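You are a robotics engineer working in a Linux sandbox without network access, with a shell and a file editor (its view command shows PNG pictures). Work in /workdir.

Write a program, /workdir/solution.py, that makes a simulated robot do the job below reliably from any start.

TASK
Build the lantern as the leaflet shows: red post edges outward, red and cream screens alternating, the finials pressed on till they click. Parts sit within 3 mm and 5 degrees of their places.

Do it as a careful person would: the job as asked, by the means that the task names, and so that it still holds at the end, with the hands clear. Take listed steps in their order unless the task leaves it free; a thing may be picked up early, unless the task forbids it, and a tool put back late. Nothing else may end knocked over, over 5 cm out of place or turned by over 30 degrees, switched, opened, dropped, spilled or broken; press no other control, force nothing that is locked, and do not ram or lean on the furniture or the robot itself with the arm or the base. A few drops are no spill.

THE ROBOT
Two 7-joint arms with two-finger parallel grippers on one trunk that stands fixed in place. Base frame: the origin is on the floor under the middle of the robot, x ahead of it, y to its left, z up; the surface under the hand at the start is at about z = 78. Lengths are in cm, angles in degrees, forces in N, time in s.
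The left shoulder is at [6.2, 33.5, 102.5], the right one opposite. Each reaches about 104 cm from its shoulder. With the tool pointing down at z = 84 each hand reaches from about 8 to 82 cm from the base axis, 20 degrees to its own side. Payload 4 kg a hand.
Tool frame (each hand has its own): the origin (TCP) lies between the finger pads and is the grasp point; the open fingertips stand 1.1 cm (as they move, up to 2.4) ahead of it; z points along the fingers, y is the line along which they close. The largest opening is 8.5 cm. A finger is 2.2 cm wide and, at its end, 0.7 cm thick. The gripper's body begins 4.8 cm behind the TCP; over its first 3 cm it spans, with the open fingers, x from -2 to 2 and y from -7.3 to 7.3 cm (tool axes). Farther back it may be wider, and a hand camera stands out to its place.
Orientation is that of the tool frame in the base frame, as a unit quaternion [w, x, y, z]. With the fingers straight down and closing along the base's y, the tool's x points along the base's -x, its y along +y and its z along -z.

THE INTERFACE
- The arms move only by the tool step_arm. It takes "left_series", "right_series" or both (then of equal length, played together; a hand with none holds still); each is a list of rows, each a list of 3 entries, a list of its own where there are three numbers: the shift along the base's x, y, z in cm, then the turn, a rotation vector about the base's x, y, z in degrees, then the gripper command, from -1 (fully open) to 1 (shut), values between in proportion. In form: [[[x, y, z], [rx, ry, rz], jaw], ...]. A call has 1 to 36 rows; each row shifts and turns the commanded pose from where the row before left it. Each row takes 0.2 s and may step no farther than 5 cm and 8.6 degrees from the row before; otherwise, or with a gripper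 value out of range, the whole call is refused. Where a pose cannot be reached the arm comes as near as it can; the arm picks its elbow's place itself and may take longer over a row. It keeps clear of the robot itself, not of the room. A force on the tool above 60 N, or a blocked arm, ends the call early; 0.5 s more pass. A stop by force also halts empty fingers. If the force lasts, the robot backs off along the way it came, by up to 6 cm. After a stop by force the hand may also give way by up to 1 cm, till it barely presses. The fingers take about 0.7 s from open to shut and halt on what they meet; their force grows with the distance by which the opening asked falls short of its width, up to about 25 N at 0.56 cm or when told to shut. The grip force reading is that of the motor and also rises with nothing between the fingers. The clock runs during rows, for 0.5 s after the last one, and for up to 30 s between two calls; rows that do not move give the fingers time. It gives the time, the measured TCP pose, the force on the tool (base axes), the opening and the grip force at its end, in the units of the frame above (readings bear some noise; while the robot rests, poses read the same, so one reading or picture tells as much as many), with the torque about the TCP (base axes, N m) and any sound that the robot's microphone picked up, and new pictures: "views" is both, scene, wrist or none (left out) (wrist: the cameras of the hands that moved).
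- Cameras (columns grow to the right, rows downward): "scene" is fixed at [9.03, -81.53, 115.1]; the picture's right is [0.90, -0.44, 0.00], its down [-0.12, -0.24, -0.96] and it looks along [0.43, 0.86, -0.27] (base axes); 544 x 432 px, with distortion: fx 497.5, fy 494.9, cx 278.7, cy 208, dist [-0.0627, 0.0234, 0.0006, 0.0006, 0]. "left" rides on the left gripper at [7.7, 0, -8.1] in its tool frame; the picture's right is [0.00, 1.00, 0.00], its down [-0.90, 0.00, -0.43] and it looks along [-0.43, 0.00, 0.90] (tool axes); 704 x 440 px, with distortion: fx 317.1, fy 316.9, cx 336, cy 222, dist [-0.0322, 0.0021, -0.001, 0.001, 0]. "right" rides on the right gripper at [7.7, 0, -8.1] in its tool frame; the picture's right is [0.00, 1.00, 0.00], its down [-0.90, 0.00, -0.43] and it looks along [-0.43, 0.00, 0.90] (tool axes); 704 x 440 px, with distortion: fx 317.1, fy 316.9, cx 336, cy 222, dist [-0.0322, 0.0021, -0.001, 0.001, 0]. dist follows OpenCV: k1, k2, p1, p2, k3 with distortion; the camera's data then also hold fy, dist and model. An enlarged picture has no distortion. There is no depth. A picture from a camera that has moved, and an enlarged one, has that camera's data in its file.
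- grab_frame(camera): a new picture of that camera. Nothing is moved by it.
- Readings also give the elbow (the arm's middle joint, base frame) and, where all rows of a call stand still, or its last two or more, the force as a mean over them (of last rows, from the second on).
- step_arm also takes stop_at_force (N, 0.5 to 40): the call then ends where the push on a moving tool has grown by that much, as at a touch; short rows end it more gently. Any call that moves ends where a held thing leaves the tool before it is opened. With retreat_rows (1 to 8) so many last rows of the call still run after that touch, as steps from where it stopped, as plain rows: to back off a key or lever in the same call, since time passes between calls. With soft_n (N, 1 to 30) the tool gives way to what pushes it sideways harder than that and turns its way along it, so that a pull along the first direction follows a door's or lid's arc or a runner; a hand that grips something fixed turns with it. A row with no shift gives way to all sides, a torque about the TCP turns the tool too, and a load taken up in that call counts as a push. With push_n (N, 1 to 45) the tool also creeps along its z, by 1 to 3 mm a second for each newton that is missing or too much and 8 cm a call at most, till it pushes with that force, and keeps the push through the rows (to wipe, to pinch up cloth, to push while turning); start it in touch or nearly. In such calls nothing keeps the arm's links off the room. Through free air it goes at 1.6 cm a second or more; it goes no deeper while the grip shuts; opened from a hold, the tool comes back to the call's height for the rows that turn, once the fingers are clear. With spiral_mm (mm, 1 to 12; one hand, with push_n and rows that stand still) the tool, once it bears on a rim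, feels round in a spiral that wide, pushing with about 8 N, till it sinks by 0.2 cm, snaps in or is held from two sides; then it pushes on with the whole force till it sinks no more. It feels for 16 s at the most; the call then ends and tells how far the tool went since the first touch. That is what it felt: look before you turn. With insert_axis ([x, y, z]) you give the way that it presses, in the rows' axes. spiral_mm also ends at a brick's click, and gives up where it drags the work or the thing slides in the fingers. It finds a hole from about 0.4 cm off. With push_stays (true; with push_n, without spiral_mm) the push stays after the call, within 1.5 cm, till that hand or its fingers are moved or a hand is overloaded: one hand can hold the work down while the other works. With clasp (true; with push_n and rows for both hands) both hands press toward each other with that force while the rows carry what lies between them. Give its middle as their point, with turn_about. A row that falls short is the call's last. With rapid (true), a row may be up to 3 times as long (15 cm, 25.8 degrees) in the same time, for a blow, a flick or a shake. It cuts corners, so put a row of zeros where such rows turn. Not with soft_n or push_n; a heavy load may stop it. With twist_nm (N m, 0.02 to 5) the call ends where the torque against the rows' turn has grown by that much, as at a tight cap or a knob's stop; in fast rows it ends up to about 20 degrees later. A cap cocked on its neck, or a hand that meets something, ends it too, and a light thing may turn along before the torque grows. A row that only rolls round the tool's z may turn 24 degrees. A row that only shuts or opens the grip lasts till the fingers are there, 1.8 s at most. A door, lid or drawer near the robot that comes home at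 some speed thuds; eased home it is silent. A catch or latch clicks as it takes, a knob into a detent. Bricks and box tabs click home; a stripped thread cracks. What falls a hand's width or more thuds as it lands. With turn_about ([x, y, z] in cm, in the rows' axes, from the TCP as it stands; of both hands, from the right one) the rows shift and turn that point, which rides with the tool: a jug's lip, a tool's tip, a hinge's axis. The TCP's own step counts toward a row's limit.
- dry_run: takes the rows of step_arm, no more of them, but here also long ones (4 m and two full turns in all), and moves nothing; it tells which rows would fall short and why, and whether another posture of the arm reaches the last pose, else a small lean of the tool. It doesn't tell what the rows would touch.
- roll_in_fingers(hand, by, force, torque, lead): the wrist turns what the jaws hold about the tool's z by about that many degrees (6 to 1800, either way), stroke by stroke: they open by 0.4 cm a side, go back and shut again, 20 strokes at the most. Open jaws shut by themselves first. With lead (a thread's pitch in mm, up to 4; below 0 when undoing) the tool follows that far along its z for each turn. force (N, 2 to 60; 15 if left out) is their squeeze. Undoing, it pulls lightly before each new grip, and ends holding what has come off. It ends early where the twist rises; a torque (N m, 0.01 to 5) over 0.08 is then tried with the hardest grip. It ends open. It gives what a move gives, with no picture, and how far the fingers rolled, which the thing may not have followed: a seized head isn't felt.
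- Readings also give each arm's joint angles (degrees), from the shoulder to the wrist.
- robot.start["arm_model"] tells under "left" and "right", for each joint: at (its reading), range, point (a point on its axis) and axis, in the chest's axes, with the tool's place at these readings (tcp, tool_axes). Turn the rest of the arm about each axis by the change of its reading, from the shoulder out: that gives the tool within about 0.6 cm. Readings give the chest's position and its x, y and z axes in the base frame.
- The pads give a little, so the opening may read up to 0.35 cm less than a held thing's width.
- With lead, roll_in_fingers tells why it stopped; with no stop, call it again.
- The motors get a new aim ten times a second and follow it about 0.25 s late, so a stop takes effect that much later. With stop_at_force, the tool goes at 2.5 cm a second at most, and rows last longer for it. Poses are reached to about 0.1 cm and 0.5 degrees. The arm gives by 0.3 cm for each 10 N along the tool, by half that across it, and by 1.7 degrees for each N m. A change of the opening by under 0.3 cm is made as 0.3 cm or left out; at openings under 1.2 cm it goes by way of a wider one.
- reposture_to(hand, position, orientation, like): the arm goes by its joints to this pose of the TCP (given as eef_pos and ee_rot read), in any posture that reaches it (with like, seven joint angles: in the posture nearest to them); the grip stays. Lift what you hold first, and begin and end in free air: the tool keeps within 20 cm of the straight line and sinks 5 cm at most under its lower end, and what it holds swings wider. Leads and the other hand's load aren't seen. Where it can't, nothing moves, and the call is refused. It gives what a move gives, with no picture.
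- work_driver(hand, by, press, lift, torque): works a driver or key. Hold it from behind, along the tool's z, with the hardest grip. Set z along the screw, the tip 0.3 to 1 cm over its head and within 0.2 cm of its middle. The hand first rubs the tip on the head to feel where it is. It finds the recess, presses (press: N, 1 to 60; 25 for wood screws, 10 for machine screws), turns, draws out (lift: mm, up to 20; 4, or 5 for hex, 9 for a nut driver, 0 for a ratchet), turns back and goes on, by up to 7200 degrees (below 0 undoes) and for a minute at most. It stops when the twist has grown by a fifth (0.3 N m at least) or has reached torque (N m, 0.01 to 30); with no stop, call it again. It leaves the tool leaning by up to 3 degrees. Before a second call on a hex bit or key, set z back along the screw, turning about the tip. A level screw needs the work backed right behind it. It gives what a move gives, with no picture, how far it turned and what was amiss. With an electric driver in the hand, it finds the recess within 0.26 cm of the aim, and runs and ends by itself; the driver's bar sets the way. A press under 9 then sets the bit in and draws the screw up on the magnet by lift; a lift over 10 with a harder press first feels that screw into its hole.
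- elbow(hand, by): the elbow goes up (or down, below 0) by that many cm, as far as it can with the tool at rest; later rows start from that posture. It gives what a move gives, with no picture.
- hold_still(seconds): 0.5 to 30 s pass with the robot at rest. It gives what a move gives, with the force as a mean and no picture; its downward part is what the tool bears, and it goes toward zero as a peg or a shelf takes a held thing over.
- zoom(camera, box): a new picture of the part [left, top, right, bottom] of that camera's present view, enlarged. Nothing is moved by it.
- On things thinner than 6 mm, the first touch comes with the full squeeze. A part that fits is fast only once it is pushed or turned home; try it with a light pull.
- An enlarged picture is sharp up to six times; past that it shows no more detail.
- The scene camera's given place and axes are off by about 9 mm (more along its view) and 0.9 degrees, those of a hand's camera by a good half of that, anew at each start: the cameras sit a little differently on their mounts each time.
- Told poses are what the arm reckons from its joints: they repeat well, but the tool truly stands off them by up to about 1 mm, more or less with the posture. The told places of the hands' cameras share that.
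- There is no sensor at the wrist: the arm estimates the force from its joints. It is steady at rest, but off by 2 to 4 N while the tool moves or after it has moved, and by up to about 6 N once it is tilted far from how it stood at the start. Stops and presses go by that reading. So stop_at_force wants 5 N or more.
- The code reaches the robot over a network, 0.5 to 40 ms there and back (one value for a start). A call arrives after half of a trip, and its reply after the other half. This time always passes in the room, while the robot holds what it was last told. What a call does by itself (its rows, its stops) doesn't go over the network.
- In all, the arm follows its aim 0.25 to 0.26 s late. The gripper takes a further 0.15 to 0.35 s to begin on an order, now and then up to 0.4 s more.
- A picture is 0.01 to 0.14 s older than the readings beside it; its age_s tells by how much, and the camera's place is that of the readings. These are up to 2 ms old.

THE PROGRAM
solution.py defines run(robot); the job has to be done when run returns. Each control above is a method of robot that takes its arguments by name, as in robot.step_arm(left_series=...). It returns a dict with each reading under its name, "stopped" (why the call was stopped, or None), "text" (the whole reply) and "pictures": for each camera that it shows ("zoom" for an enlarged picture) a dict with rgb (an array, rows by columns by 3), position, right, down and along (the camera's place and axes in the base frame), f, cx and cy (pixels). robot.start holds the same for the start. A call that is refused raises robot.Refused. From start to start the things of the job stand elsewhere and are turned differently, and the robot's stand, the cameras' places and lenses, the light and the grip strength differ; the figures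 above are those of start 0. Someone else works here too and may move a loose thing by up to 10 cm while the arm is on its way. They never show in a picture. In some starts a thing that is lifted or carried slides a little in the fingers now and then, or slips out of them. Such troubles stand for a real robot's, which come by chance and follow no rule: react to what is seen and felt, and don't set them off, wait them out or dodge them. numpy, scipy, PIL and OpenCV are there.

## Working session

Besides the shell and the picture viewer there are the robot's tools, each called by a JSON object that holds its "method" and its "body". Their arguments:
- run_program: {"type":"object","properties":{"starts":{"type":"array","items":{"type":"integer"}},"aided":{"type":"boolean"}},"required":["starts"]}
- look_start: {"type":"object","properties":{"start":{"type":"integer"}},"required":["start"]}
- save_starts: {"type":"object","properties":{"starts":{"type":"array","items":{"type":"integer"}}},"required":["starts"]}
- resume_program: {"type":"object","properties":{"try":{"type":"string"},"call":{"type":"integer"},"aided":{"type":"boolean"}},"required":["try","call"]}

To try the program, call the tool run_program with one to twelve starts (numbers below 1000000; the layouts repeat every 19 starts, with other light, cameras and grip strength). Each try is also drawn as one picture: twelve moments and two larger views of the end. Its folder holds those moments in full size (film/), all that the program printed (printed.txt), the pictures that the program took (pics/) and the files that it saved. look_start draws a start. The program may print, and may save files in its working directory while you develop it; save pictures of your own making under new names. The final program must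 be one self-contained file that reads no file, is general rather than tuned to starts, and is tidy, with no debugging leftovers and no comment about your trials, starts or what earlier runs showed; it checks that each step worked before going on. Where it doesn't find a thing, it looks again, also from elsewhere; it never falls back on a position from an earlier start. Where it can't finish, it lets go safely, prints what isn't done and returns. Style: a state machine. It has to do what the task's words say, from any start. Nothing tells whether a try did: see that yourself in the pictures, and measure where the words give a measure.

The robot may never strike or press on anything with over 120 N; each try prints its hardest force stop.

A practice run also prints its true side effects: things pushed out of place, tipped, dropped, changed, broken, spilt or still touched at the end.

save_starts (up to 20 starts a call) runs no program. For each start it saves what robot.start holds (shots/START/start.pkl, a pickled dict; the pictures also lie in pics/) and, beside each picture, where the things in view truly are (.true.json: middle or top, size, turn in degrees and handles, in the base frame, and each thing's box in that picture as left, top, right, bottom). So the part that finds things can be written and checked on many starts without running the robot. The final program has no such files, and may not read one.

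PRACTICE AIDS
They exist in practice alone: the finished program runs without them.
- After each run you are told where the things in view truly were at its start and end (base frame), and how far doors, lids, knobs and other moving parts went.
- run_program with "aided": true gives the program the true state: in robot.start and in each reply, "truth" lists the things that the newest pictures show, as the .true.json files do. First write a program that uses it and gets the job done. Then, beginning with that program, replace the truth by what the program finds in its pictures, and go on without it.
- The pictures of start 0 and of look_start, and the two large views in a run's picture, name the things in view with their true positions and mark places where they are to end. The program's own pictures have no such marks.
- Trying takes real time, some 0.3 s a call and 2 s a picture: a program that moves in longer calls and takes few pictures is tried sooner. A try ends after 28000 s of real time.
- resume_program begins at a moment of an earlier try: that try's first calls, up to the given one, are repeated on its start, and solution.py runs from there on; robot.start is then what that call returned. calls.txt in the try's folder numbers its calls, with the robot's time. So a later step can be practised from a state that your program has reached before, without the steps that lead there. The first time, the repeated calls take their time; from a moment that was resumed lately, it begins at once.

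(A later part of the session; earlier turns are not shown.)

```bash
cd /workdir; ls; ls dev; cmp solution.py dev/solution_030.py && echo same; diff -r src /tmp/src_030 | head -200
```

```text
dev
pics
runs
shots
solution.py
src
start0
truth_all.txt
add_flat.py
build.py
dl.py
dropev.py
drops.py
e1.py
e2.py
e3.py
e4.py
e5.py
e6.py
e7.py
ed.py
ends.py
events.py
flip.py
lg.sh
mont.py
replay.py
sm.py
solution_026.py
solution_030.py
vl.py
xlib.py
same
diff -r src/d_arm.py /tmp/src_030/d_arm.py
372c372
<     def see_load(self, taken, views, aside, others, falls, missed):
---
>     def see_load(self, taken, views, aside, others, falls):
376,377c376
<         Those also help with a screen, which its own camera sees on edge.  A place of its foot
<         that has led to a miss has to show better than the others.
---
>         Those also help with a screen, which its own camera sees on edge.
393,395c392
<         apart = steps[:, :1] - [(self.pose @ foot - held.pose.p) @ level for foot in missed]
<         doubts = oddness(steps[:, 0]) + np.minimum(0.08 * np.exp(-0.5 * (apart / 0.15) ** 2).sum(1), 0.3)
<         step = steps[np.argmax(slide_merits(held, blurs, others, pads, steps) - doubts)]
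---
>         step = steps[np.argmax(slide_merits(held, blurs, others, pads, steps) - oddness(steps[:, 0]))]
diff -r src/e_parts.py /tmp/src_030/e_parts.py
247,250c247,248
<             places = [(along, -1, abs(along - 3.2) / 2) for along in (3.2, 1.6, 4.6)]
<             places += [(along, end, 12) for along in (6.5, 8.7, 10.9) for end in (-1, 1)]      # only to move it
<             for (along, end, cost), (spare, tight) in itertools.product(places, ((1.4, 0), (0.6, 3))):
<                 grasps += self.by_the_side(tip + along * Z, down, np.ptp(across), spare, cost + tight, end)
---
>             for along, (spare, cost) in itertools.product((3.2, 1.6, 4.6), ((1.4, 0), (0.6, 3))):
>                 grasps += self.by_the_side(tip + along * Z, down, np.ptp(across), spare, cost + abs(along - 3.2) / 2)
382c380
<         self.failures = self.relays = 0
---
>         self.failures = self.misses = self.relays = 0
diff -r src/g_plan.py /tmp/src_030/g_plan.py
111,124d110
< def clear_place(arm, grasp, was, bench, obstacles):
<     """The nearest place on the table where the fallen post in the hand is easy to take by its foot."""
<     level = was.pose.turned(swing(was.pose.axis, was.pose.axis * [1, 1, 0]), was.middle)
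<     level = level.raised(TABLE_Z - was.at(level).corners[:, 2].min())
<     moves = itertools.product(range(-24, 25, 3), range(-24, 25, 3), range(-90, 91, 30))
<     for x, y, yaw in sorted(moves, key=lambda move: norm(move * vec(1, 1, 0.1)))[1:]:
<         part = was.at(level.turned(turn([0, 0, yaw]), was.middle).shifted(vec(x, y, 0)))
<         on_table = (bench.trays["left"].pose.inv() @ part.corners)[:, 0].min() > POST_BOARD[0, 0] + 2
<         if on_table and all(thing.distance(part.balls[:, :3]).min() > 2.2 for thing in obstacles):
<             if taking_cost(arm, part, grasp, obstacles) < grasp.cost + 3 and best_take(arm, [part], obstacles)[0] < 3:
<                 return part
<     return None
< 
< 
diff -r src/h_job.py /tmp/src_030/h_job.py
45d44
<         self.missed = []        # where in the tool's frame its foot was thought to be at each miss
285c284
<         self.missed, self.examined = [], False
---
>         self.examined = False
343c342
<         """Lays a round part or a fallen post on a free place, any other where it was taken."""
---
>         """Lays a round part on a free place, or any other where it was taken."""
350,351d348
<         elif kind is POSTS and not self.grasp.direct:
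<             part = clear_place(arm, self.grasp, part, bench, self.obstacles()) or part
428c425
<         if kind.sag or len(self.missed) % 4 == 3:
---
>         if kind.sag or seat.misses % 4 == 3:
432c429
<         self.sunk = arm.see_load(self.taken, views, aside, bench.things(), self.falls, self.missed)
---
>         self.sunk = arm.see_load(self.taken, views, aside, bench.things(), self.falls)
435c432
<             if shows < 0.45 or len(self.missed) % 3 == 2:
---
>             if shows < 0.45 or seat.misses % 3 == 2:
439c436
<         tries = max(sum(norm((arm.pose @ foot - arm.held.pose.p)[:2]) < 0.25 for foot in self.missed) - 1, 0)
---
>         tries = max(seat.misses - 1, 0)
507,511c504,506
<         falls = [fall for fall in falls if abs(fall - self.sunk) < 0.15] or falls or [self.sunk]
<         self.falls = {fall: 0.1 * min(abs(fall - self.sunk), 1) for fall in falls}
<         self.missed.append(arm.load.pose.p)
<         self.examined = False
<         if len(self.missed) % 6 == 0:
---
>         self.falls = {fall: 0.1 * min(abs(fall - self.sunk), 1) for fall in falls or [self.sunk]}
>         seat.misses, self.examined = seat.misses + 1, False
>         if seat.misses % 6 == 0:
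515c510
<         if len(self.missed) > MOST_MISSES:
---
>         if seat.misses > MOST_MISSES:
diff -r src/z_debug.py /tmp/src_030/z_debug.py
75c75
< _wrap(Job,'withdraw',lambda s,r,a:'MISS %d sunk %.2f falls %s'%(len(s.missed),s.sunk,{round(k,2):round(v,2) for k,v in s.falls.items()}))
---
> _wrap(Job,'withdraw',lambda s,r,a:'MISS %d sunk %.2f falls %s'%(s.seat.misses,s.sunk,{round(k,2):round(v,2) for k,v in s.falls.items()}))
```

```bash
cd /workdir; cat dev/build.py; cat src/z_debug.py | head -220
```

```text
"""build.py [final] | [stop=EXPR] [resume=RUN:CALL]"""
import sys,glob,pickle,base64
src=''.join(open(f).read() for f in sorted(glob.glob('/workdir/src/[a-y]_*.py')))
if 'final' not in sys.argv:
    src+=open('/workdir/src/z_debug.py').read()
    for a in sys.argv[1:]:
        if a.startswith('stop='): src+='_D.stop=lambda j,st: %s\n'%a[5:]
        if a.startswith('set='): src+=a[4:]+'\n'
        if a.startswith('add='): src+=open(a[4:]).read()
        if a.startswith('resume='):
            d,n=a[7:].split(':'); f=open('/workdir/runs/%s/rec.pkl'%d,'rb'); reading=pickle.load(f); best=None
            while True:
                try: r=pickle.load(f)
                except EOFError: break
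                if r[0]=='state':
                    if r[1]<=int(n) and (best is None or r[1]>best[0]): best=(r[1],reading,r[2])
                elif isinstance(r[2],dict) and 'clock' in r[2]: reading=r[2]
            print('resume at call',best[0]); src+='_D.resume=%r\n'%base64.b64encode(pickle.dumps(best))
compile(src,'solution.py','exec'); open('/workdir/solution.py','w').write(src); print(src.count('\n'),'lines')


# ---- dev only ----
import pickle as _pk, time as _tm, io as _io, base64 as _b64, traceback as _tb
np.set_printoptions(precision=2, suppress=True, linewidth=200)
class _D: askew=0; rows=(0,4); plain=[]; slide=0; drop={}; lifts=0; true_slide=0; cheat=False; random=None; dropping=None; n=0; clock=0; log=None; rec=None; truth=[]; hook=None; fits=[]; t0=_tm.time(); stop=None; resume=None; job=None
def _log(*a):
    if _D.log is None: _D.log=open('log.txt','w')
    _D.log.write(' '.join(str(x) for x in a)+'\n'); _D.log.flush()
_SHAPES={k:v for k,v in list(globals().items()) if isinstance(v,(Shape,Kind))}
_NAME={id(v):k for k,v in _SHAPES.items()}
def _nm(t): return _NAME.get(id(t.shape),'lantern')
def _ps(p): return '%s az%.0f ln%.1f'%(p.p, azimuth(p.axis) if p.lean>45 else p.yaw, p.lean)
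class _P(_pk.Pickler):
    def persistent_id(s,o):
        if isinstance(o,(Shape,Kind)) and id(o) in _NAME: return _NAME[id(o)]
        if isinstance(o,Rig): return 'rig'
        if isinstance(o,View): return 'none'
        if isinstance(o,type) and globals().get(o.__name__) is o: return 'c:'+o.__name__
class _U(_pk.Unpickler):
    def persistent_load(s,k): return s.rig if k=='rig' else None if k=='none' else globals()[k[2:]] if k[:2]=='c:' else _SHAPES[k]
_call=Rig.call
def _rcall(self,name,**a):
    _D.n+=1
    try: r=_call(self,name,**a)
    except Setback as e:
        _log('  #%d'%_D.n,name,'REFUSED',e)
        if _D.rec: _pk.dump((name,a,str(e)),_D.rec); _D.rec.flush()
        raise
    if _D.rec:
        c=dict(r); c['pictures']={k:dict(v,rgb=cv2.imencode('.png',np.uint8(v['rgb']))[1].tobytes()) for k,v in (r.get('pictures') or {}).items()}
        _pk.dump((name,a,c),_D.rec); _D.rec.flush()
    if r.get('truth'): _D.truth=r['truth']
    if 'clock' in r:
        _D.clock=r['clock']; h=a.get('hand') or ('left' if 'left_series' in a else 'right')
        ex=[l for l in r['text'].split('\n') if l and not l.startswith(('left_','right_','chest','clock','truth')) and 'joints allow' not in l]
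        _log('  #%d t%.0f'%(_D.n,_D.clock),name[:4],h[0],len(a.get(h+'_series',[])),{k:v for k,v in a.items() if 'series' not in k and k in('stop_at_force','push_n','soft_n','spiral_mm')} or '',r[h+'_eef_pos'],'F',r[h+'_wrist_force'],'o',r[h+'_opening'],str(ex)[:260] if ex else '')
    elif name=='dry_run':
        if 'every row' not in r['text']: _log('  #%d dry'%_D.n,r['text'][:300])
    else: _log('  #%d'%_D.n,name)
    return r
Rig.call=_rcall
_best=best_fit
def best_fit(fits,keep=3):
    t,s=_best(fits,keep); _D.fits.append(round(s,2))
    if _D.hook: _D.hook(t,s,fits[0].views,fits[0].others)
    return t,s
def _err(t):
    key={'CANDLE':'candle','FINIAL':'finial','POST':'post','SCREEN':'screen','RING':'ring','BASE':'base'}.get(_nm(t))
    T=_D.truth.get('things',[]) if isinstance(_D.truth,dict) else _D.truth
    c=[a for a in T if key and key in a['name']]
    if not c: return ''
    m={'POST':t.pose@[-.13,0,6.25],'FINIAL':t.pose@[0,0,1.235]}.get(_nm(t),t.middle)
    a=min(c,key=lambda a:norm(np.array(a['centre'])-m))
    return 'ERR%s tyaw%s ttilt%s'%(m-a['centre'],a.get('yaw'),a.get('tilt'))
def _wrap(cls,name,show):
    f=getattr(cls,name)
    def g(self,*a,**k):
        _D.fits=[]; r=f(self,*a,**k); _log('     ',name,_D.fits[-8:],show(self,r,a)); return r
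    setattr(cls,name,g)
def _th(t): return 'None' if t is None else '%s %s %s'%(_nm(t),_ps(t.pose),_err(t))
_wrap(Bench,'identify',lambda s,r,a:'%.2f %s'%(r[0],_th(r[1])))
_wrap(Bench,'spot_fallen',lambda s,r,a:[(t.colour,_th(t)) for t in s.loose if t.shape is a[0].shape and t.pose.lean>UPRIGHT])
_wrap(TallKind,'fit_loose',lambda s,r,a:'%.2f %s'%(r[1],_th(r[0])))
_wrap(Screen,'fit_hanging',lambda s,r,a:'%.2f %s'%(r[1],_th(r[0])))
_wrap(TallKind,'fit_racked',lambda s,r,a:'%.2f %s'%(r[1],_th(r[0])))
_wrap(Bench,'confirm',lambda s,r,a:_th(r)+(' moved %s'%(r.pose.p-a[0].pose.p) if r else ''))
_wrap(Bench,'refit_base',lambda s,r,a:(r,_th(s.base)))
_wrap(Bench,'spot_base',lambda s,r,a:(r,s.base and _th(s.base)))
_wrap(Bench,'spot_tray',lambda s,r,a:(r,a[0] in s.trays and _th(s.trays[a[0]])))
_wrap(Arm,'gauge',lambda s,r,a:s.mount@s.lens-s.lens)
_wrap(Bench,'spot_ring',lambda s,r,a:[_th(t) for t in s.parts(RINGS)])
_wrap(Bench,'spot_racked',lambda s,r,a:[(t.colour,round(t.pose.yaw)) for t in s.loose if t.shape is a[0].shape])
_wrap(Bench,'calibrate',lambda s,r,a:('mount',a[0].mount@a[0].lens-a[0].lens,rotvec_of(a[0].mount.R),'wood',a[0].wood))
_wrap(Job,'withdraw',lambda s,r,a:'MISS %d sunk %.2f falls %s'%(len(s.missed),s.sunk,{round(k,2):round(v,2) for k,v in s.falls.items()}))
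_wrap(Job,'lower',lambda s,r,a:'h %.2f foot %s'%(r,(s.arm.held.pose.p-s.bench.seated(s.seat).pose.p)[:2]))
_wrap(Bench,'pinned',lambda s,r,a:r.p-s.seated(a[0]).pose.p)
_wrap(Bench,'is_seated',lambda s,r,a:(a[0].name,r))
_wrap(Arm,'see_load',lambda s,r,a:(_th(s.held),'fall %.2f'%r,'slid',s.load.pose@(_D.job.grasp.tool@[0,0,fingertip(s.width)-1])-[0,0,fingertip(s.width)-1],rotvec_of(s.load.pose.R@_D.job.grasp.tool.R)))
def _state(st):
    name=st.name.lower(); f=getattr(Job,name)
    def g(self):
        if _D.stop and _D.stop(self,st): _D.stop=None; _log('STOP'); return State.DONE
        if _D.clock>2500 and st is not State.FINISH: _log('TIMECAP'); return State.FINISH
        extra=''
        if st is State.TAKE: extra='%s tool %s fingers %s cost %.1f direct %s'%(_th(self.part),(self.part.pose@self.grasp.tool).p,(self.part.pose@self.grasp.tool).axis,self.grasp.cost,self.grasp.direct)
        _log('== %s #%d t%.0f real%.0f'%(st.name,_D.n,_D.clock,_tm.time()-_D.t0),self.seat and '%s@%.0f'%(self.seat.name,self.seat.pose.yaw) or '',extra)
        if _D.rec and st in (State.NEXT,State.CARRY,State.PRESS,State.RECOVER):
            b=_io.BytesIO(); _P(b).dump((st.name,self.__dict__)); _pk.dump(('state',_D.n,b.getvalue()),_D.rec)
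        try: return f(self)
        except Setback as e: _log('!! SETBACK',e); raise
        except Exception: _log(_tb.format_exc()); raise
    setattr(Job,name,g)
for _s in State:
    if _s is not State.DONE: _state(_s)
_set_gap=Arm.set_gap
_take=Job.take
def _inj_take(self):
    if _D.random is None: _D.random=np.random.default_rng(int(abs(self.bench.base.pose.p[0])*1000))
    R=_D.random; g=self.grasp; k=KIND_OF[self.part.shape]; s=R.uniform(.8,g.sag-.4) if g.sag and R.random()<_D.slide else 0
    skew=k is SCREENS and not self.seat.relays and R.random()<_D.askew; keep=[]
    def gap(arm,w):
        if w==0 and skew:
            part=min(self.bench.loose,key=lambda t:norm(t.middle-self.part.middle)); a=arm.pose; keep.extend([part,part.pose])
            x,z,t=R.uniform(-3.8,3.8),R.uniform(0,2.5),R.uniform(-18,18); b=a@Pose([x,0,-z],turn([0,t,0]))
            arm.move(b); part.pose=arm.pose@a.inv()@part.pose; _log('     INJECT askew %.2f %.2f %.1f'%(x,z,t))
        elif w==0 and s:
            part=min(self.bench.loose,key=lambda t:norm(t.middle-self.part.middle)); d=s*part.pose.axis
            arm.move(arm.pose.shifted(d)); part.pose=part.pose.shifted(d); _log('     INJECT slide %.2f'%s)
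        return _set_gap(arm,w)
    Arm.set_gap=gap
    try: r=_take(self)
    finally: Arm.set_gap=_set_gap
    if keep: keep[0].pose=keep[1]; self.arm.move(self.arm.pose.raised(3))
    elif s: self.arm.move(self.arm.pose.raised(s))
    _D.true_slide=s; c=_D.drop.get(k.name)
    if c:
        c[0]-=1
        if c[0]==0: c.pop(0); _D.dropping=R.integers(*_D.rows); _log('     INJECT drop at row',_D.dropping)
    return r
Job.take=_inj_take
_rows=Arm.rows
def _inj_rows(self,start,poses):
    rows,end=_rows(self,start,poses)
    import sys
    if _D.dropping is not None and self.load and sys._getframe(1).f_code.co_name=='follow' and len(rows)>6:
        k=min(_D.dropping,len(rows)-5); _D.dropping=None
        for row in rows[k:k+3]: row[2]=1-2*(self.width+1.0)/OPEN
    return rows,end
Arm.rows=_inj_rows
_align=Job.align
def _inj_align(self):
    r=_align(self); _log('     TRUE SLIDE %.2f'%_D.true_slide)
    return r
Job.align=_inj_align
def _restore(job,blob):
    u=_U(_io.BytesIO(blob)); u.rig=job.rig; name,d=u.load(); job.__dict__.update(d); return State[name]
def run(robot):
    if list(robot.start.get('left_eef_pos',[]))[:2] in _D.plain: _D.slide=0
    _D.rec=open('rec.pkl','wb'); c=dict(robot.start); c['pictures']={k:{a:b for a,b in v.items() if a!='rgb'} for k,v in (c.get('pictures') or {}).items()}; _pk.dump(c,_D.rec)
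    if _D.resume:
        job=Job.__new__(Job); job.rig=Rig(robot); _D.n,reading,blob=_pk.loads(_b64.b64decode(_D.resume)); _pk.dump(('resume',_D.n,(reading,blob)),_D.rec)
        if 'left_eef_pos' not in job.rig.reading: job.rig.reading=reading
        st=_restore(job,blob); first=Job.survey
        def once(self): Job.survey=first; return st
        Job.survey=once
    else: job=Job(robot)
    _D.job=job; job.run()
```

```bash
cd /workdir; cat src/h_job.py
```

```text
# ------------------------------------------------------------------------------- the job

class State(enum.Enum):
    SURVEY = enum.auto()        # find the trays and the base
    CALIBRATE = enum.auto()     # measure the cameras' mounts
    NEXT = enum.auto()          # what the leaflet asks for next
    CHOOSE = enum.auto()        # which part, and how to take it
    TAKE = enum.auto()
    RELAY = enum.auto()         # lay it down where it can be taken better
    HANDOVER = enum.auto()      # let the other hand take a fallen part by its top
    SHIFT = enum.auto()         # draw the base within reach of both arms
    CARRY = enum.auto()
    ALIGN = enum.auto()
    EXAMINE = enum.auto()       # see whether a screen hangs askew in the fingers
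    INSERT = enum.auto()
    CHECK = enum.auto()
    PRESS = enum.auto()
    INSPECT = enum.auto()
    RECOVER = enum.auto()
    FINISH = enum.auto()
    DONE = enum.auto()


TOUCH = 8.0             # the force that counts as a touch
LIGHT_TOUCH = 6.0
MOST_FAILURES = 6       # at one seat
MOST_MISSES = 18        # tries in which a part comes down beside its seat
MOST_SETBACKS = 30
MOST_STATES = 450


class Job:
    """The state machine.  Each state is a method that gives the next state."""

    def __init__(self, robot):
        self.rig = Rig(robot)
        self.arms = {side: Arm(self.rig, side) for side in ("left", "right")}
        self.arm = self.arms["right"]
        self.bench = Bench()
        self.seat = self.part = self.grasp = None
        self.goal = None        # the tool's pose with the held part in its seat
        self.taken = None       # the held part as it was taken, in the tool's frame
        self.sunk = 0.0         # how far it has slid down since
        self.falls = {}         # how far it may have, each with what speaks against it
        self.missed = []        # where in the tool's frame its foot was thought to be at each miss
        self.examined = False   # whether it has been examined since it last touched anything
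        self.lost_at = None     # where a part was before it went missing
        self.calibrated = False
        self.setbacks = self.relays = self.shifts = self.inspections = 0

    def run(self):
        state = State.SURVEY
        for count in itertools.count():
            if state is State.DONE:
                break
            if count > MOST_STATES:
                state = State.FINISH
            try:
                state = getattr(self, state.name.lower())()
            except Setback as setback:
                print(f"{state.name.lower()}: {setback}")
                state = State.RECOVER
        self.report()

    def report(self):
        undone = [f"{seat.name} not in place" for seat in self.bench.seats if not seat.filled]
        undone += ["finial not pressed home" for seat in self.bench.steps[-1] if seat.filled and not seat.pressed]
        print("not done: " + ", ".join(undone) if undone else "the lantern is built")

    # moving about

    def obstacles(self, arm=None):
        other = self.other(arm or self.arm)
        unknown = [] if self.bench.fences else [Thing(UNKNOWN, Pose(TABLE_Z * UP))]
        return self.bench.things() + self.bench.fences + other.bulk(other.pose) + unknown

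    def other(self, arm):
        return self.arms["left" if arm.side == "right" else "right"]

    def park(self, arm):
        if norm(arm.pose.p - arm.rest.p) > 2:
            poses = [arm.rest.spun(yaw) for yaw in range(0, 360, 30)]
            costs = effort(arm, poses) + [arm.pose.angle_to(pose) / 300 for pose in poses]
            arm.travel(poses[costs.argmin()], self.obstacles(arm))

    def use(self, side):
        """Gives that arm the room; the other one keeps its camera on the lantern."""
        self.arm = self.arms[side]
        other = self.other(self.arm)
        if self.calibrated:
            bench = self.bench
            pose = lookout(other, base_place(bench, self.arms).p, bench.things() + bench.fences)
            if norm(other.pose.p - pose.p) > 3 or other.pose.angle_to(pose) > 8:
                if Thing(HAND, pose).distance(self.arm.pose @ self.arm.balls()[:, :3]).min() < 7:
                    self.park(self.arm)
                other.travel(pose, self.obstacles(other), None if other.load else OPEN)
        else:
            self.park(other)
        return self.arm

    def aside(self, point, size):
        """An enlarged picture from the hand that is not at work."""
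        return [self.other(self.arm).zoom(point, size)]

    def look_at(self, point, distance=36.0, **choices):
        """A picture of the point from above, or None where the arm can't get there."""
        pose = vantage(self.arm, point, distance, self.obstacles(), **choices)
        if pose is None:
            return None
        self.arm.travel(pose, self.obstacles())
        return self.arm.look()

    def look_round(self, point, distance, offsets, tilts=(0, -10, -20)):
        """Pictures of the point from several sides, given as turns from the arm's own side."""
        outward = azimuth(point - self.arm.shoulder) + 180
        backward = wrap(azimuth(-self.arm.pose.R[:, 0]) - outward) > 0
        views = [self.look_at(point, distance, tilts=tilts, yaws=[outward + offset])
                 for offset in sorted(offsets, reverse=backward)]
        return [view for view in views if view]

    def carrier(self):
        return next((arm for arm in self.arms.values() if arm.load), None)

    def in_hand(self):
        arm = self.arm
        return [arm.held, Thing(fingers_shape(arm.width), arm.pose)] if arm.load else []

    def search(self, kind):
        """Looks from place to place till all the parts of that kind are known."""
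        bench = self.bench
        left, right, base = bench.trays["left"].pose, bench.trays["right"].pose, bench.base.pose
        places = {"left": [left @ [x, y, 1] for x, y in ((-13, -5), (0, -3), (-13, -22), (-12, 12), (4, -20), (3, 13))],
                  "right": [right @ [x, y, 1] for x, y in ((2, 0), (15, 3), (-3, 18), (14, 20))]}
        tour = [(kind.hand, place) for place in places.pop(kind.hand)] + [(kind.hand, base.p)]
        tour += [(side, place) for side in places for place in places[side]]
        if self.lost_at is not None:
            tour.insert(0, (self.arm.side, np.r_[self.lost_at[:2], TABLE_Z + 1]))
        self.lost_at = None
        for side, place in tour:
            if not bench.lacks(kind):
                break
            arm = self.use(side)
            if isinstance(kind, TallKind):
                arm.set_gap(OPEN)
                bench.spot(kind, arm, self.look_round(place, 36, (-120, 0, 120)))
            elif self.look_at(place):
                bench.spot(kind, arm, [arm.latest])

    def locate_base(self, views):
        """Brings the base's pose up to date; if it isn't there, finds it afresh and breaks off."""
        bench = self.bench
        middle = bench.base.pose.p + bench.top() * UP
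        if bench.refit_base(views, self.in_hand()):
            return
        if bench.refit_base(self.aside(middle, 40), self.in_hand()):
            bench.refit_base(views, self.in_hand(), least=0.35)
            return
        for shift in (vec(0, 0, 0), vec(-6, 6, 0), vec(-6, -6, 0)):
            view = self.look_at(middle + shift, 32)
            if view and bench.spot_base(view, self.in_hand()):
                raise Setback("the base had to be found again")
        raise Setback("the base is not to be seen")

    def verify(self, seat, view):
        """Makes sure that the part is in its seat, from other sides if the view leaves a doubt."""
        point = self.bench.seated(seat).pose @ [0, 0, seat.kind.height]
        for yaws in (None, range(0, 180, 20), range(180, 360, 20)):
            view = self.look_at(point, 24, yaws=yaws, tilts=(0, -10)) if yaws else view
            if view and self.bench.is_seated(seat, [view]):
                return
        seat.filled, self.lost_at = False, point
        raise Setback(f"the {seat.name} is not in its place")

    # getting to know the bench

    def survey(self):
        self.bench = bench = Bench()
        places = np.roll([(47, 22), (60, 20), (38, 18), (50, 32)], -self.setbacks, axis=0)
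        for side in ("right", "left"):
            self.arm = arm = self.arms[side]
            if arm.is_wound():
                arm.unwind(self.obstacles())
            for x, y in places:
                view = self.look_at(vec(x, y * arm.sign, TABLE_Z), 44, tilts=(-12, -20))
                if view and side not in bench.trays:
                    arm.gauge([view], rough=True)
                    bench.spot_tray(side, [view])
                if view and side in bench.trays and (bench.base or bench.spot_base(view) or side == "right"):
                    break
        if len(bench.trays) < 2 or not bench.base:
            raise Setback("the trays and the base are not all to be seen")
        bench.fence_in()
        return State.CALIBRATE

    def calibrate(self):
        bench = self.bench
        for side, kind in (("right", SCREENS), ("left", POSTS)):
            arm, tray = self.use(side), bench.trays[side]
            bench.loose += bench.rack(kind)
            views = self.look_round(tray.pose @ [-6 if side == "left" else 3, 0, 2], 35, (-135, -45, 45, 135))
            bench.calibrate(arm, kind, views)
            bench.refit_base(views)
        self.calibrated = True
        for kind in (CANDLES, FINIALS):
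            if kind is FINIALS:
                bench.spot_round(kind, self.arm)
            self.search(kind)
        return State.NEXT

    # one part after another

    def next(self):
        bench = self.bench
        self.seat = None
        if not any(seat.filled for seat in bench.seats) and self.relays < 6 and self.choose_misplaced():
            return State.TAKE
        for step in bench.steps:
            empty = [seat for seat in step if not seat.filled]
            if empty:
                shoulder = self.arms[empty[0].kind.hand].shoulder
                self.seat = max(empty, key=lambda seat: norm(bench.seated(seat).pose.p - shoulder))
                return State.CHOOSE
        unpressed = [seat for seat in bench.steps[-1] if not seat.pressed]
        self.seat = min(unpressed, key=lambda seat: seat.failures, default=None)
        return State.PRESS if self.seat else State.INSPECT

    def choose_misplaced(self):
        """Picks a finial that lies in the base's way or that the lantern would shut in."""
        bench, arm = self.bench, self.arms["left"]
        place = base_place(bench, self.arms)
        way = np.array([pose.p for pose in leg(bench.base.pose, place)])
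        for part in bench.parts(FINIALS):
            nearest = norm((way - part.middle)[:, :2]).min()
            blocks = len(way) > 1 and nearest < 12.5
            if blocks or nearest < 18 and not best_take(arm, [part], bench.finished(place))[1]:
                _, self.part, self.grasp = best_take(arm, [part], self.obstacles(arm))
                if self.part:
                    self.use("left")
                    return True
        return False

    def choose(self):
        bench, seat = self.bench, self.seat
        parts = bench.parts(seat.kind, seat.colour)
        if not parts or self.lost_at is not None:
            self.search(seat.kind)
            parts = bench.parts(seat.kind, seat.colour)
        goal = base_place(bench, self.arms) @ seat.pose if seat.kind is CANDLES else bench.seated(seat).pose
        fallen = [part for part in parts if part.lying and isinstance(seat.kind, TallKind)]
        sides = sorted(self.arms, key=lambda side: side != seat.kind.hand)
        for group, side in itertools.product((fallen, parts), sides):
            arm = self.arms[side]
            obstacles = [thing for thing in self.obstacles(arm) if thing.shape is not HAND]
            _, self.part, self.grasp = best_take(arm, group, obstacles, goal, 6 + 10 * seat.relays)
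            if self.part:
                self.use(side)
                return State.TAKE
        bench.loose = [part for part in bench.loose if part not in parts]
        seat.failures += 2
        raise Setback(f"no {seat.name} can be taken" if parts else f"no {seat.name} is to be seen")

    def size_up(self, part, grasp):
        """Brings the open fingers before the part; gives pictures of it."""
        arm, (point, size) = self.arm, KIND_OF[part.shape].focus(part)
        arm.travel(arm.within_reach((part.pose @ grasp.tool).backed(STAND_OFF)), [*self.obstacles(), part], grasp.gap)
        return [arm.look()] + ([arm.zoom(point, size)] if size else [])

    def grip(self, part, grasp, expected):
        """Shuts the fingers on the part, if it shows about as expected."""
        arm, kind, pick = self.arm, KIND_OF[part.shape], part.pose @ grasp.tool
        others = [thing for thing in self.obstacles() if thing is not part]
        if part.pose.angle_to(expected.pose) > 25 or taking_cost(arm, part, grasp, others, least=-0.08) >= BARRED:
            raise Setback(f"the {kind.name} lies otherwise than it seemed")
        gate = arm.within_reach(pick.backed(kind.gate))
        arm.move(arm.within_reach(pick.backed(STAND_OFF)), gate)
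        short = arm.feel(pick, TOUCH)
        width = arm.set_gap(0) if short < 0.5 else 0
        if not 0.97 * grasp.narrowest - 0.3 < width < 1.03 * grasp.width + 0.3:
            arm.set_gap(grasp.gap)
            arm.move(gate)
            raise Setback(f"the fingers did not get the {kind.name}")
        nominal, lies = grasp.tool.inv(), arm.pose.inv() @ part.pose
        arm.grasp, arm.width, arm.load = grasp, width, part.at(Pose([lies.p[0], nominal.p[1], lies.p[2]], nominal.R))
        self.grasp, self.goal, self.taken, self.sunk, self.falls = grasp, None, arm.load, 0.0, {0.0: 0.0}
        self.missed, self.examined = [], False

    def take(self):
        arm, bench, kind = self.arm, self.bench, KIND_OF[self.part.shape]
        part = bench.confirm(self.part, self.size_up(self.part, self.grasp), arm.wood)
        if part is None:
            self.lost_at = self.part.middle
            raise Setback(f"the {kind.name} is not where it was")
        self.grip(part, self.grasp, self.part)
        bench.loose.remove(part)
        self.part = part
        if arm.feel(arm.within_reach(arm.pose.raised(kind.lift)), 25, careful=(0.6, 0)) > 0.5:
            arm.let_go(self.grasp.gap)
            raise Setback(f"the {kind.name} does not come away")
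        return self.onward()

    def onward(self):
        """Where the part in the hand goes."""
        if self.seat is None or not self.grasp.direct:
            return State.HANDOVER if isinstance(KIND_OF[self.part.shape], TallKind) else State.RELAY
        far = norm(base_place(self.bench, self.arms).p - self.bench.base.pose.p) > 0.1
        return State.SHIFT if self.seat.kind is CANDLES and far and self.shifts < 4 else State.CARRY

    def handover(self):
        bench, kind, giver = self.bench, self.seat.kind, self.carrier()
        taker, was = self.other(giver), self.part.pose @ giver.load.pose.inv()
        if kind is SCREENS and giver.load.pose.axis @ giver.lens > 0:
            giver.load = giver.load.at(giver.load.pose @ kind.upended)
        pose, grasp = meeting(giver, taker, bench.seated(self.seat).pose, bench.things() + bench.fences)
        if pose is not None:
            if norm(giver.pose.p - pose.p) > 0.5 or giver.pose.angle_to(pose) > 2:
                self.park(taker)
                giver.travel(pose, self.obstacles(giver))
            self.arm, expected = taker, giver.held
            views = [giver.look(), *self.size_up(expected, grasp)]
            fingers = [Thing(fingers_shape(arm.read("opening")), arm.pose) for arm in (giver, taker)]
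            part, score = kind.fit_loose(expected, views, fingers, 1.5)
            if score < kind.least_agreement:
                raise Setback(f"the {kind.name} does not show in the fingers")
            giver.load = part.at(giver.pose.inv() @ part.pose)
        self.part = giver.load.at(was @ giver.load.pose)
        if pose is None:
            return State.RELAY
        self.grip(part, grasp, expected)
        giver.let_go(giver.grasp.gap)
        giver.back_off()
        return State.CARRY

    def relay(self):
        self.relays += 1
        self.lay_down()
        if self.seat:
            self.seat.relays += 1
            if self.seat.relays > 3:
                raise Setback(f"the {self.seat.name} can't be taken the right way")
        return State.NEXT

    def lay_down(self):
        """Lays a round part or a fallen post on a free place, any other where it was taken."""
        arm, bench, part = self.use(self.carrier().side), self.bench, self.part
        kind = KIND_OF[part.shape]
        if isinstance(kind, RoundKind):
            later = [thing for thing in bench.things() if thing.shape is not BASE]
            later += bench.fences + bench.finished(base_place(bench, self.arms))
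            part = lay_place(arm, self.grasp, part, bench, self.obstacles(), later) or part
        elif kind is POSTS and not self.grasp.direct:
            part = clear_place(arm, self.grasp, part, bench, self.obstacles()) or part
        elif part.lying and self.grasp.direct:
            raise Setback(f"the {kind.name} can't be laid back")
        goal = part.pose @ arm.load.pose.inv()
        if isinstance(kind, TallKind) and part.pose.lean < UPRIGHT:
            self.put_back(kind, part.pose)
        else:
            arm.travel(arm.within_reach(goal.raised(kind.lift)), self.obstacles())
            arm.feel(goal.raised(-0.1), TOUCH)
        bench.loose.append(part)
        arm.let_go(self.grasp.gap)
        arm.back_off()

    def put_back(self, kind, place):
        """Feels the tall part in the hand into that place of its rack."""
        arm = self.arm
        self.examined = False
        poses, costs = placings(arm, kind, place, arm.load.pose, self.grasp.gap, self.obstacles())
        goal = poses[np.argmin(costs + [arm.pose.angle_to(pose) / 400 for pose in poses])]
        arm.travel(arm.within_reach(goal.raised(kind.lift + 1)), self.obstacles())
        for offset in (0, 0.12, -0.12, 0.24, -0.24):
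            beside = goal.shifted(offset * goal.R[:, 1])
            arm.move(beside.raised(kind.lift))
            if arm.feel(beside.raised(-0.2), LIGHT_TOUCH, careful=(4, 0), pace=0.15) < 1.2:
                return
        arm.move(goal.raised(kind.lift + 1))
        raise Setback(f"the {kind.name} does not go back into its rack")

    def shift(self):
        """Draws the base along by the shut fingers in its well."""
        self.shifts += 1
        bench = self.bench
        arm = self.use("left" if self.arms["right"].load else "right")
        arm.travel(self.fingers_on(bench.base.pose.p + STAND_OFF * UP), self.obstacles(), 0)
        self.locate_base([arm.look()])
        well, place = bench.base.pose.p, base_place(bench, self.arms).p
        inside, way = Pose(well + (fingertip(0) - 1.1) * UP, arm.pose.R), unit(place - well)
        arm.move(inside.raised(2.2))
        if arm.feel(inside, TOUCH) < 0.3:
            arm.feel(inside.shifted(place - well + 0.8 * way), 30, careful=(1.2, 1.0))
            arm.move(arm.pose.shifted(-0.8 * way))
            bench.base = bench.base.at(bench.base.pose.shifted((arm.pose.p - well) * [1, 1, 0]))
        arm.move(arm.pose.raised(STAND_OFF + 3))
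        bench.spot_base(arm.look())
        self.locate_base([arm.latest])
        return self.onward()

    def fingers_on(self, point):
        """An easy pose with the shut fingers straight down and their tips at the point."""
        arm = self.arm
        poses = [arm.within_reach(Pose(point + fingertip(0) * UP, tool_axes(yaw))) for yaw in range(0, 360, 15)]
        costs = effort(arm, poses) + crowding(clearance(hand_balls(0), poses, self.obstacles()), 0.3, 1.0)
        return poses[np.argmin(costs + [arm.pose.angle_to(pose) / 150 for pose in poses])]

    def carry(self):
        arm = self.use(self.carrier().side)
        seat, obstacles = self.seat, self.obstacles()
        seated = self.bench.seated(seat).pose
        poses, costs = placings(arm, seat.kind, seated, arm.load.pose, self.grasp.gap, obstacles)
        costs += [arm.pose.angle_to(pose) / 400 + sum(pose.angle_to(bad) < 35 for bad in seat.awkward)
                  for pose in poses]
        self.goal = poses[costs.argmin()]
        hover = self.goal.raised(seat.kind.hover).shifted(-seat.kind.stand_back * self.goal.R[:, 0])
        if seat.kind is FINIALS:
            pin = seated @ patch([0, 0], 0.35, seat.kind.entry)
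            beside = [hover.shifted(distance * heading(yaw))
                      for distance in (0, 1, 2.5, 4) for yaw in range(0, 360, 45)]
            hover = max(beside, key=lambda pose: arm.sees(pose, pin, []))
        arm.travel(arm.within_reach(hover), obstacles)
        return State.ALIGN

    def align(self):
        """Sees how the part sits in the fingers and where its seat is."""
        arm, bench, seat, kind = self.arm, self.bench, self.seat, self.seat.kind
        views, aside = [arm.look()], []
        if kind.close_up:
            views.append(arm.zoom((arm.held.pose.p + bench.seated(seat).pose @ [0, 0, kind.entry]) / 2, kind.close_up))
        if kind.sag or len(self.missed) % 4 == 3:
            taken = self.taken.at(arm.pose @ self.taken.pose)
            aside = self.aside(taken.middle - kind.sag / 2 * UP,
                               np.ptp(taken.corners[:, 2]) + kind.sag + 4 + 8 * (kind is RINGS))
        self.sunk = arm.see_load(self.taken, views, aside, bench.things(), self.falls, self.missed)
        if kind is SCREENS and not self.examined:
            shows = fit(arm.held, aside, (0.1, 0.1, 0.1, 0.3, 0.3, 0.3), bench.things() + self.in_hand()[1:])[1]
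            if shows < 0.45 or len(self.missed) % 3 == 2:
                return State.EXAMINE
        self.locate_base(views)
        seated = bench.pinned(seat, views, self.in_hand()) if kind is FINIALS else bench.seated(seat).pose
        tries = max(sum(norm((arm.pose @ foot - arm.held.pose.p)[:2]) < 0.25 for foot in self.missed) - 1, 0)
        dither = 0.075 * math.sqrt(tries) * heading(azimuth(arm.pose.R[:, 1]) + 137.5 * tries)
        self.goal = kind.nearest_turn(seated, arm.held.pose).shifted(dither) @ arm.load.pose.inv()
        return State.INSERT

    def examine(self):
        """Turns the screen's face to the other hand's camera.  If it hangs askew, it is to be taken anew."""
        arm, other = self.arm, self.other(self.arm)
        self.examined = True
        poses = [arm.within_reach(Pose(arm.pose.p + 2 * UP, tool_axes(yaw))) for yaw in range(0, 360, 20)]
        slants = np.abs([pose.R[:, 1] @ unit(other.pose @ other.lens - pose.p) for pose in poses])
        costs = effort(arm, poses) + 4 * ramp(slants, 0.85, 0.3) + [arm.pose.angle_to(pose) / 150 for pose in poses]
        arm.travel(poses[costs.argmin()], self.obstacles())
        taken = self.taken.at(arm.pose @ self.taken.pose)
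        part, score = SCREENS.fit_hanging(taken, self.aside(taken.middle - 2 * UP, 22),
                                          self.bench.things() + self.in_hand()[1:])
        if score < SCREENS.least_agreement:
            return State.CARRY
        _, sideways, rise = taken.pose.inv() @ part.pose.p
        if (abs(sideways) < 1 and part.pose.angle_to(taken.pose) < 2.5) or self.part.lying:
            self.falls = {self.sunk if abs(rise + self.sunk) < 0.3 else -rise: 0.0}
            return State.CARRY
        print("examine: the screen hangs askew")
        arm.load = part.at(arm.pose.inv() @ part.pose)
        return State.RELAY

    def lower(self, height, force, **manner):
        """Lowers the part to that height over its seat or till it meets the force; gives its height.

        A small error in the hand's turn is left as it is and made up for at the part's foot.
        """
        arm, goal = self.arm, self.goal
        if arm.aim.angle_to(goal) < 0.6 and arm.pose.angle_to(goal) < 1:
            goal = Pose(goal.p + (goal.R - arm.pose.R) @ arm.load.pose.p, arm.aim.R)
        arm.feel(goal.raised(height), force, **manner)
        return arm.pose.p[2] - goal.p[2]

    def insert(self):
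        """Feels the part into its seat, lightly past the entry and firmly to the bottom."""
        arm, seat, kind = self.arm, self.seat, self.seat.kind
        clicks, inside = self.rig.clicks, max(kind.entry - 0.9, kind.release)
        arm.move(arm.within_reach(self.goal.raised(kind.hover)))
        over = kind.entry + kind.approach - 0.1
        if self.lower(over, TOUCH) > over + 0.3:
            return self.withdraw()
        height = self.lower(inside, LIGHT_TOUCH, careful=(4, 0), pace=0.15)
        if inside + 0.15 < height and all(abs(height - ledge) > 0.95 for ledge in kind.ledges):
            height = self.lower(inside, TOUCH, careful=(4, 0), pace=0.15)
        spare = max(self.sunk, 0)
        for force in (TOUCH, 2 * TOUCH):
            if kind.release + 0.15 < height < max(inside + 0.15, kind.home) and (force == TOUCH or height > kind.home):
                height = self.lower(kind.release - spare, force, careful=(0.4, 1.4 + spare))
        if not -0.7 < height < kind.home:
            return self.withdraw()
        self.locate_base([arm.look()])
        if norm((arm.held.pose.p - self.bench.seated(seat).pose.p)[:2]) > 0.6:
            return self.withdraw()
        seat.filled, seat.pressed = True, self.rig.clicks > clicks
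        arm.let_go(self.grasp.gap)
        arm.back_off()
        return State.CHECK

    def withdraw(self):
        """Notes what the stop tells of the part's place in the fingers, and lifts it for another try."""
        arm, seat, kind = self.arm, self.seat, self.seat.kind
        height = (arm.pose @ self.taken.pose).p[2] - self.bench.seated(seat).pose.p[2]
        falls = [height - level for level in kind.ledges + (0,) * bool(kind.sag)]
        falls = [fall for fall in falls if -0.95 < fall < kind.sag + 0.95]
        falls = [fall for fall in falls if abs(fall - self.sunk) < 0.15] or falls or [self.sunk]
        self.falls = {fall: 0.1 * min(abs(fall - self.sunk), 1) for fall in falls}
        self.missed.append(arm.load.pose.p)
        self.examined = False
        if len(self.missed) % 6 == 0:
            seat.awkward.append(self.goal)
        clear = kind.entry + kind.approach + max(0, *self.falls)
        arm.feel(arm.pose.raised(max(clear - height, 0.5)), 30, careful=(0.4, 0))
        if len(self.missed) > MOST_MISSES:
            raise Setback(f"the {seat.name} does not go in")
        return State.CARRY

    def check(self):
        self.verify(self.seat, self.arm.look())
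        return State.NEXT

    def press(self):
        """Presses a finial down with the shut fingers till it clicks."""
        bench, seat = self.bench, self.seat

        def top():
            return bench.seated(seat).pose @ [0, 0, FINIAL_HEIGHT]

        arm = self.use("left" if norm((top() - self.arms["left"].shoulder)[:2]) < 65 else "right")
        above = self.fingers_on(top() + 5 * UP)
        arm.travel(above, self.obstacles(), 0)
        self.locate_base([arm.look()])
        self.verify(seat, arm.latest)
        arm.travel(above, self.obstacles())
        home = arm.within_reach(Pose(top() + fingertip(0) * UP, swing(arm.pose.axis, -UP) @ arm.pose.R))
        arm.move(home.raised(1.0))
        clicks = self.rig.clicks
        for force in (22, 36):
            if self.rig.clicks == clicks:
                arm.feel(home.raised(-2.8), force, careful=(0, 4))
        seat.pressed = self.rig.clicks > clicks
        arm.move(arm.within_reach(home.raised(2.5)))
        if not seat.pressed:
            raise Setback("the finial did not click")
        return State.NEXT

    def inspect(self):
        """Looks the lantern over from three sides; the ring and the finials hold all the rest."""
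        bench = self.bench
        self.use("left")
        views = self.look_round(bench.base.pose.p + 9 * UP, 34, (-120, 0, 120), (10, 0, -10))
        self.locate_base(views)
        for seat in bench.steps[-2] + bench.steps[-1]:
            seat.filled = bench.is_seated(seat, views)
        self.inspections += 1
        missing = [seat for seat in bench.seats if not seat.filled]
        return State.NEXT if missing and self.inspections < 3 and missing[0].kind is FINIALS else State.FINISH

    # trouble

    def recover(self):
        self.setbacks += 1
        if self.seat:
            self.seat.failures += 1
        if self.setbacks > MOST_SETBACKS or (self.seat.failures if self.seat else 0) > MOST_FAILURES:
            return State.FINISH
        if not self.calibrated:
            return State.SURVEY if self.setbacks < 4 else State.FINISH
        for arm in self.arms.values():
            if arm.dropped:
                self.lost_at, arm.dropped = arm.dropped.middle, None
        if self.seat and self.goal and self.carrier():
            self.seat.awkward.append(self.goal)
        return self.onward() if self.carrier() else State.NEXT

    def finish(self):
        """Lets go safely and takes the hands away."""
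        for step in (self.lay_down, self.set_down_here):
            with contextlib.suppress(Setback):
                if self.carrier():
                    step()
        for arm in (self.arm, *self.arms.values()):
            with contextlib.suppress(Setback):
                self.park(arm)
        return State.DONE

    def set_down_here(self):
        arm = self.carrier()
        arm.feel(arm.pose.raised(TABLE_Z - arm.held.corners[:, 2].min()), TOUCH)
        arm.let_go(arm.grasp.gap)
        arm.back_off()


def run(robot):
    Job(robot).run()
```

```bash
cd /workdir; grep -n "^==\|SETBACK\|MISS" runs/031_start101/log.txt | sed -n 1,200p | cut -c1-170 | awk 'NR>40' | head -70; python3 dev/build.py resume=031_start101:179 "set=Job.missed=[]"
```

```text
276:== TAKE #169 t260 real446 post@120 POST [43.01 20.03 80.51] az-91 ln0.1 ERR[ 0.01 -0.03  0.06] tyaw-90.0 ttilt0 tool [43.01 20.17 90.32] fingers [-0. -0. -1.] cost 0.
286:== CARRY #177 t272 real463 post@120 
288:!! SETBACK the part slipped out of the fingers
289:== RECOVER #179 t276 real466 post@120 
290:== NEXT #179 t276 real466 post@120 
291:== CHOOSE #179 t276 real466 post@120 
454:== TAKE #273 t537 real852 post@120 POST [42.96 27.03 80.51] az-91 ln0.1 ERR[-0.04 -0.05  0.06] tyaw-90.0 ttilt0 tool [42.96 27.14 90.33] fingers [-0.  0. -1.] cost 0.
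464:== CARRY #281 t550 real865 post@120 
466:== ALIGN #283 t557 real872 post@120 
474:== INSERT #287 t557 real878 post@120 
481:      withdraw [] MISS 1 sunk 0.00 falls {np.float64(0.11): np.float64(0.01), np.float64(1.61): 0.1}
482:== CARRY #291 t566 real888 post@120 
484:== ALIGN #293 t568 real891 post@120 
491:== INSERT #296 t568 real894 post@120 
503:== CHECK #303 t580 real908 post@120 
506:== NEXT #304 t580 real910 post@120 
507:== CHOOSE #304 t580 real910 post@180 
508:!! SETBACK no post can be taken
509:== RECOVER #304 t580 real910 post@180 
510:== NEXT #304 t580 real910 post@180 
511:== CHOOSE #304 t580 real910 post@180 
529:!! SETBACK no post can be taken
530:== RECOVER #314 t592 real939 post@180 
531:== NEXT #314 t592 real939 post@180 
532:== CHOOSE #314 t592 real939 post@180 
550:!! SETBACK no post can be taken
551:== RECOVER #322 t617 real977 post@180 
552:== FINISH #322 t617 real977 post@180 
resume at call 179
3011 lines
```

{"method": "resume_program", "body": {"try": "031_start101", "call": 179, "aided": true}}

```text
start 101: the program ran to its end; ended at 968 s after 419 calls; force stops 0; side effects: none; picture: runs/032_start101/film.png
truly, at the start (base frame, cm): lantern base middle [50.1, -6.9, 79.3], turned -89.0 degrees; battery candle middle [28.9, 5.6, 82.0], turned -28.0 degrees; top ring middle [34.4, -34.2, 80.5], turned -92.0 degrees; lantern post middle [43.0, 27.2, 86.7], turned -90.0 degrees; lantern screen middle [46.7, -39.7, 84.7], turned -92.0 degrees; lantern post middle [43.0, 20.2, 86.7], turned -90.0 degrees; lantern screen middle [47.0, -29.3, 84.7], turned -92.0 degrees; lantern post middle [43.0, 13.2, 86.7], turned -90.0 degrees; lantern screen middle [51.5, -29.5, 84.7], turned -92.0 degrees; lantern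 post middle [50.0, 27.2, 86.7], turned -90.0 degrees; lantern screen middle [51.2, -39.9, 84.7], turned -92.0 degrees; lantern post middle [50.0, 20.2, 86.7], turned -90.0 degrees; lantern screen middle [55.7, -40.0, 84.7], turned -92.0 degrees; lantern post middle [50.0, 13.2, 86.7], turned -90.0 degrees; lantern screen middle [56.0, -29.6, 84.7], turned -92.0 degrees; brass finial middle [38.6, 27.1, 79.7], turned 40.0 degrees
truly, at the end (base frame, cm): lantern base middle [49.1, -5.7, 79.3], turned -89.0 degrees; battery candle middle [49.1, -5.7, 83.2], turned -116.0 degrees; top ring middle [49.0, -5.7, 93.2], turned -89.0 degrees; lantern post middle [48.9, 2.2, 87.0], turned 91.0 degrees; lantern screen middle [45.6, -11.7, 86.6], turned -29.0 degrees; lantern post middle [42.2, -1.8, 87.0], turned 150.0 degrees; lantern screen middle [52.4, 0.4, 86.6], turned -29.0 degrees; lantern post middle [55.8, -1.7, 87.0], turned 31.0 degrees; lantern screen middle [45.5, 0.3, 86.6], turned -150.0 degrees; lantern post middle [42.3, -9.7, 87.0], turned -149.0 degrees; lantern screen middle [52.7, -11.6, 86.6], turned -149.0 degrees; lantern post middle [55.9, -9.5, 87.0], turned -29.0 degrees; lantern screen middle [55.9, -5.6, 86.6], turned -89.0 degrees; lantern post middle [49.1, -13.5, 87.0], turned -89.0 degrees; lantern screen middle [42.1, -5.7, 86.6], turned -89.0 degrees; brass finial middle [42.1, -1.8, 95.0], turned 30.0 degrees
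take: the finial lies otherwise than it seemed
the lantern is built
```

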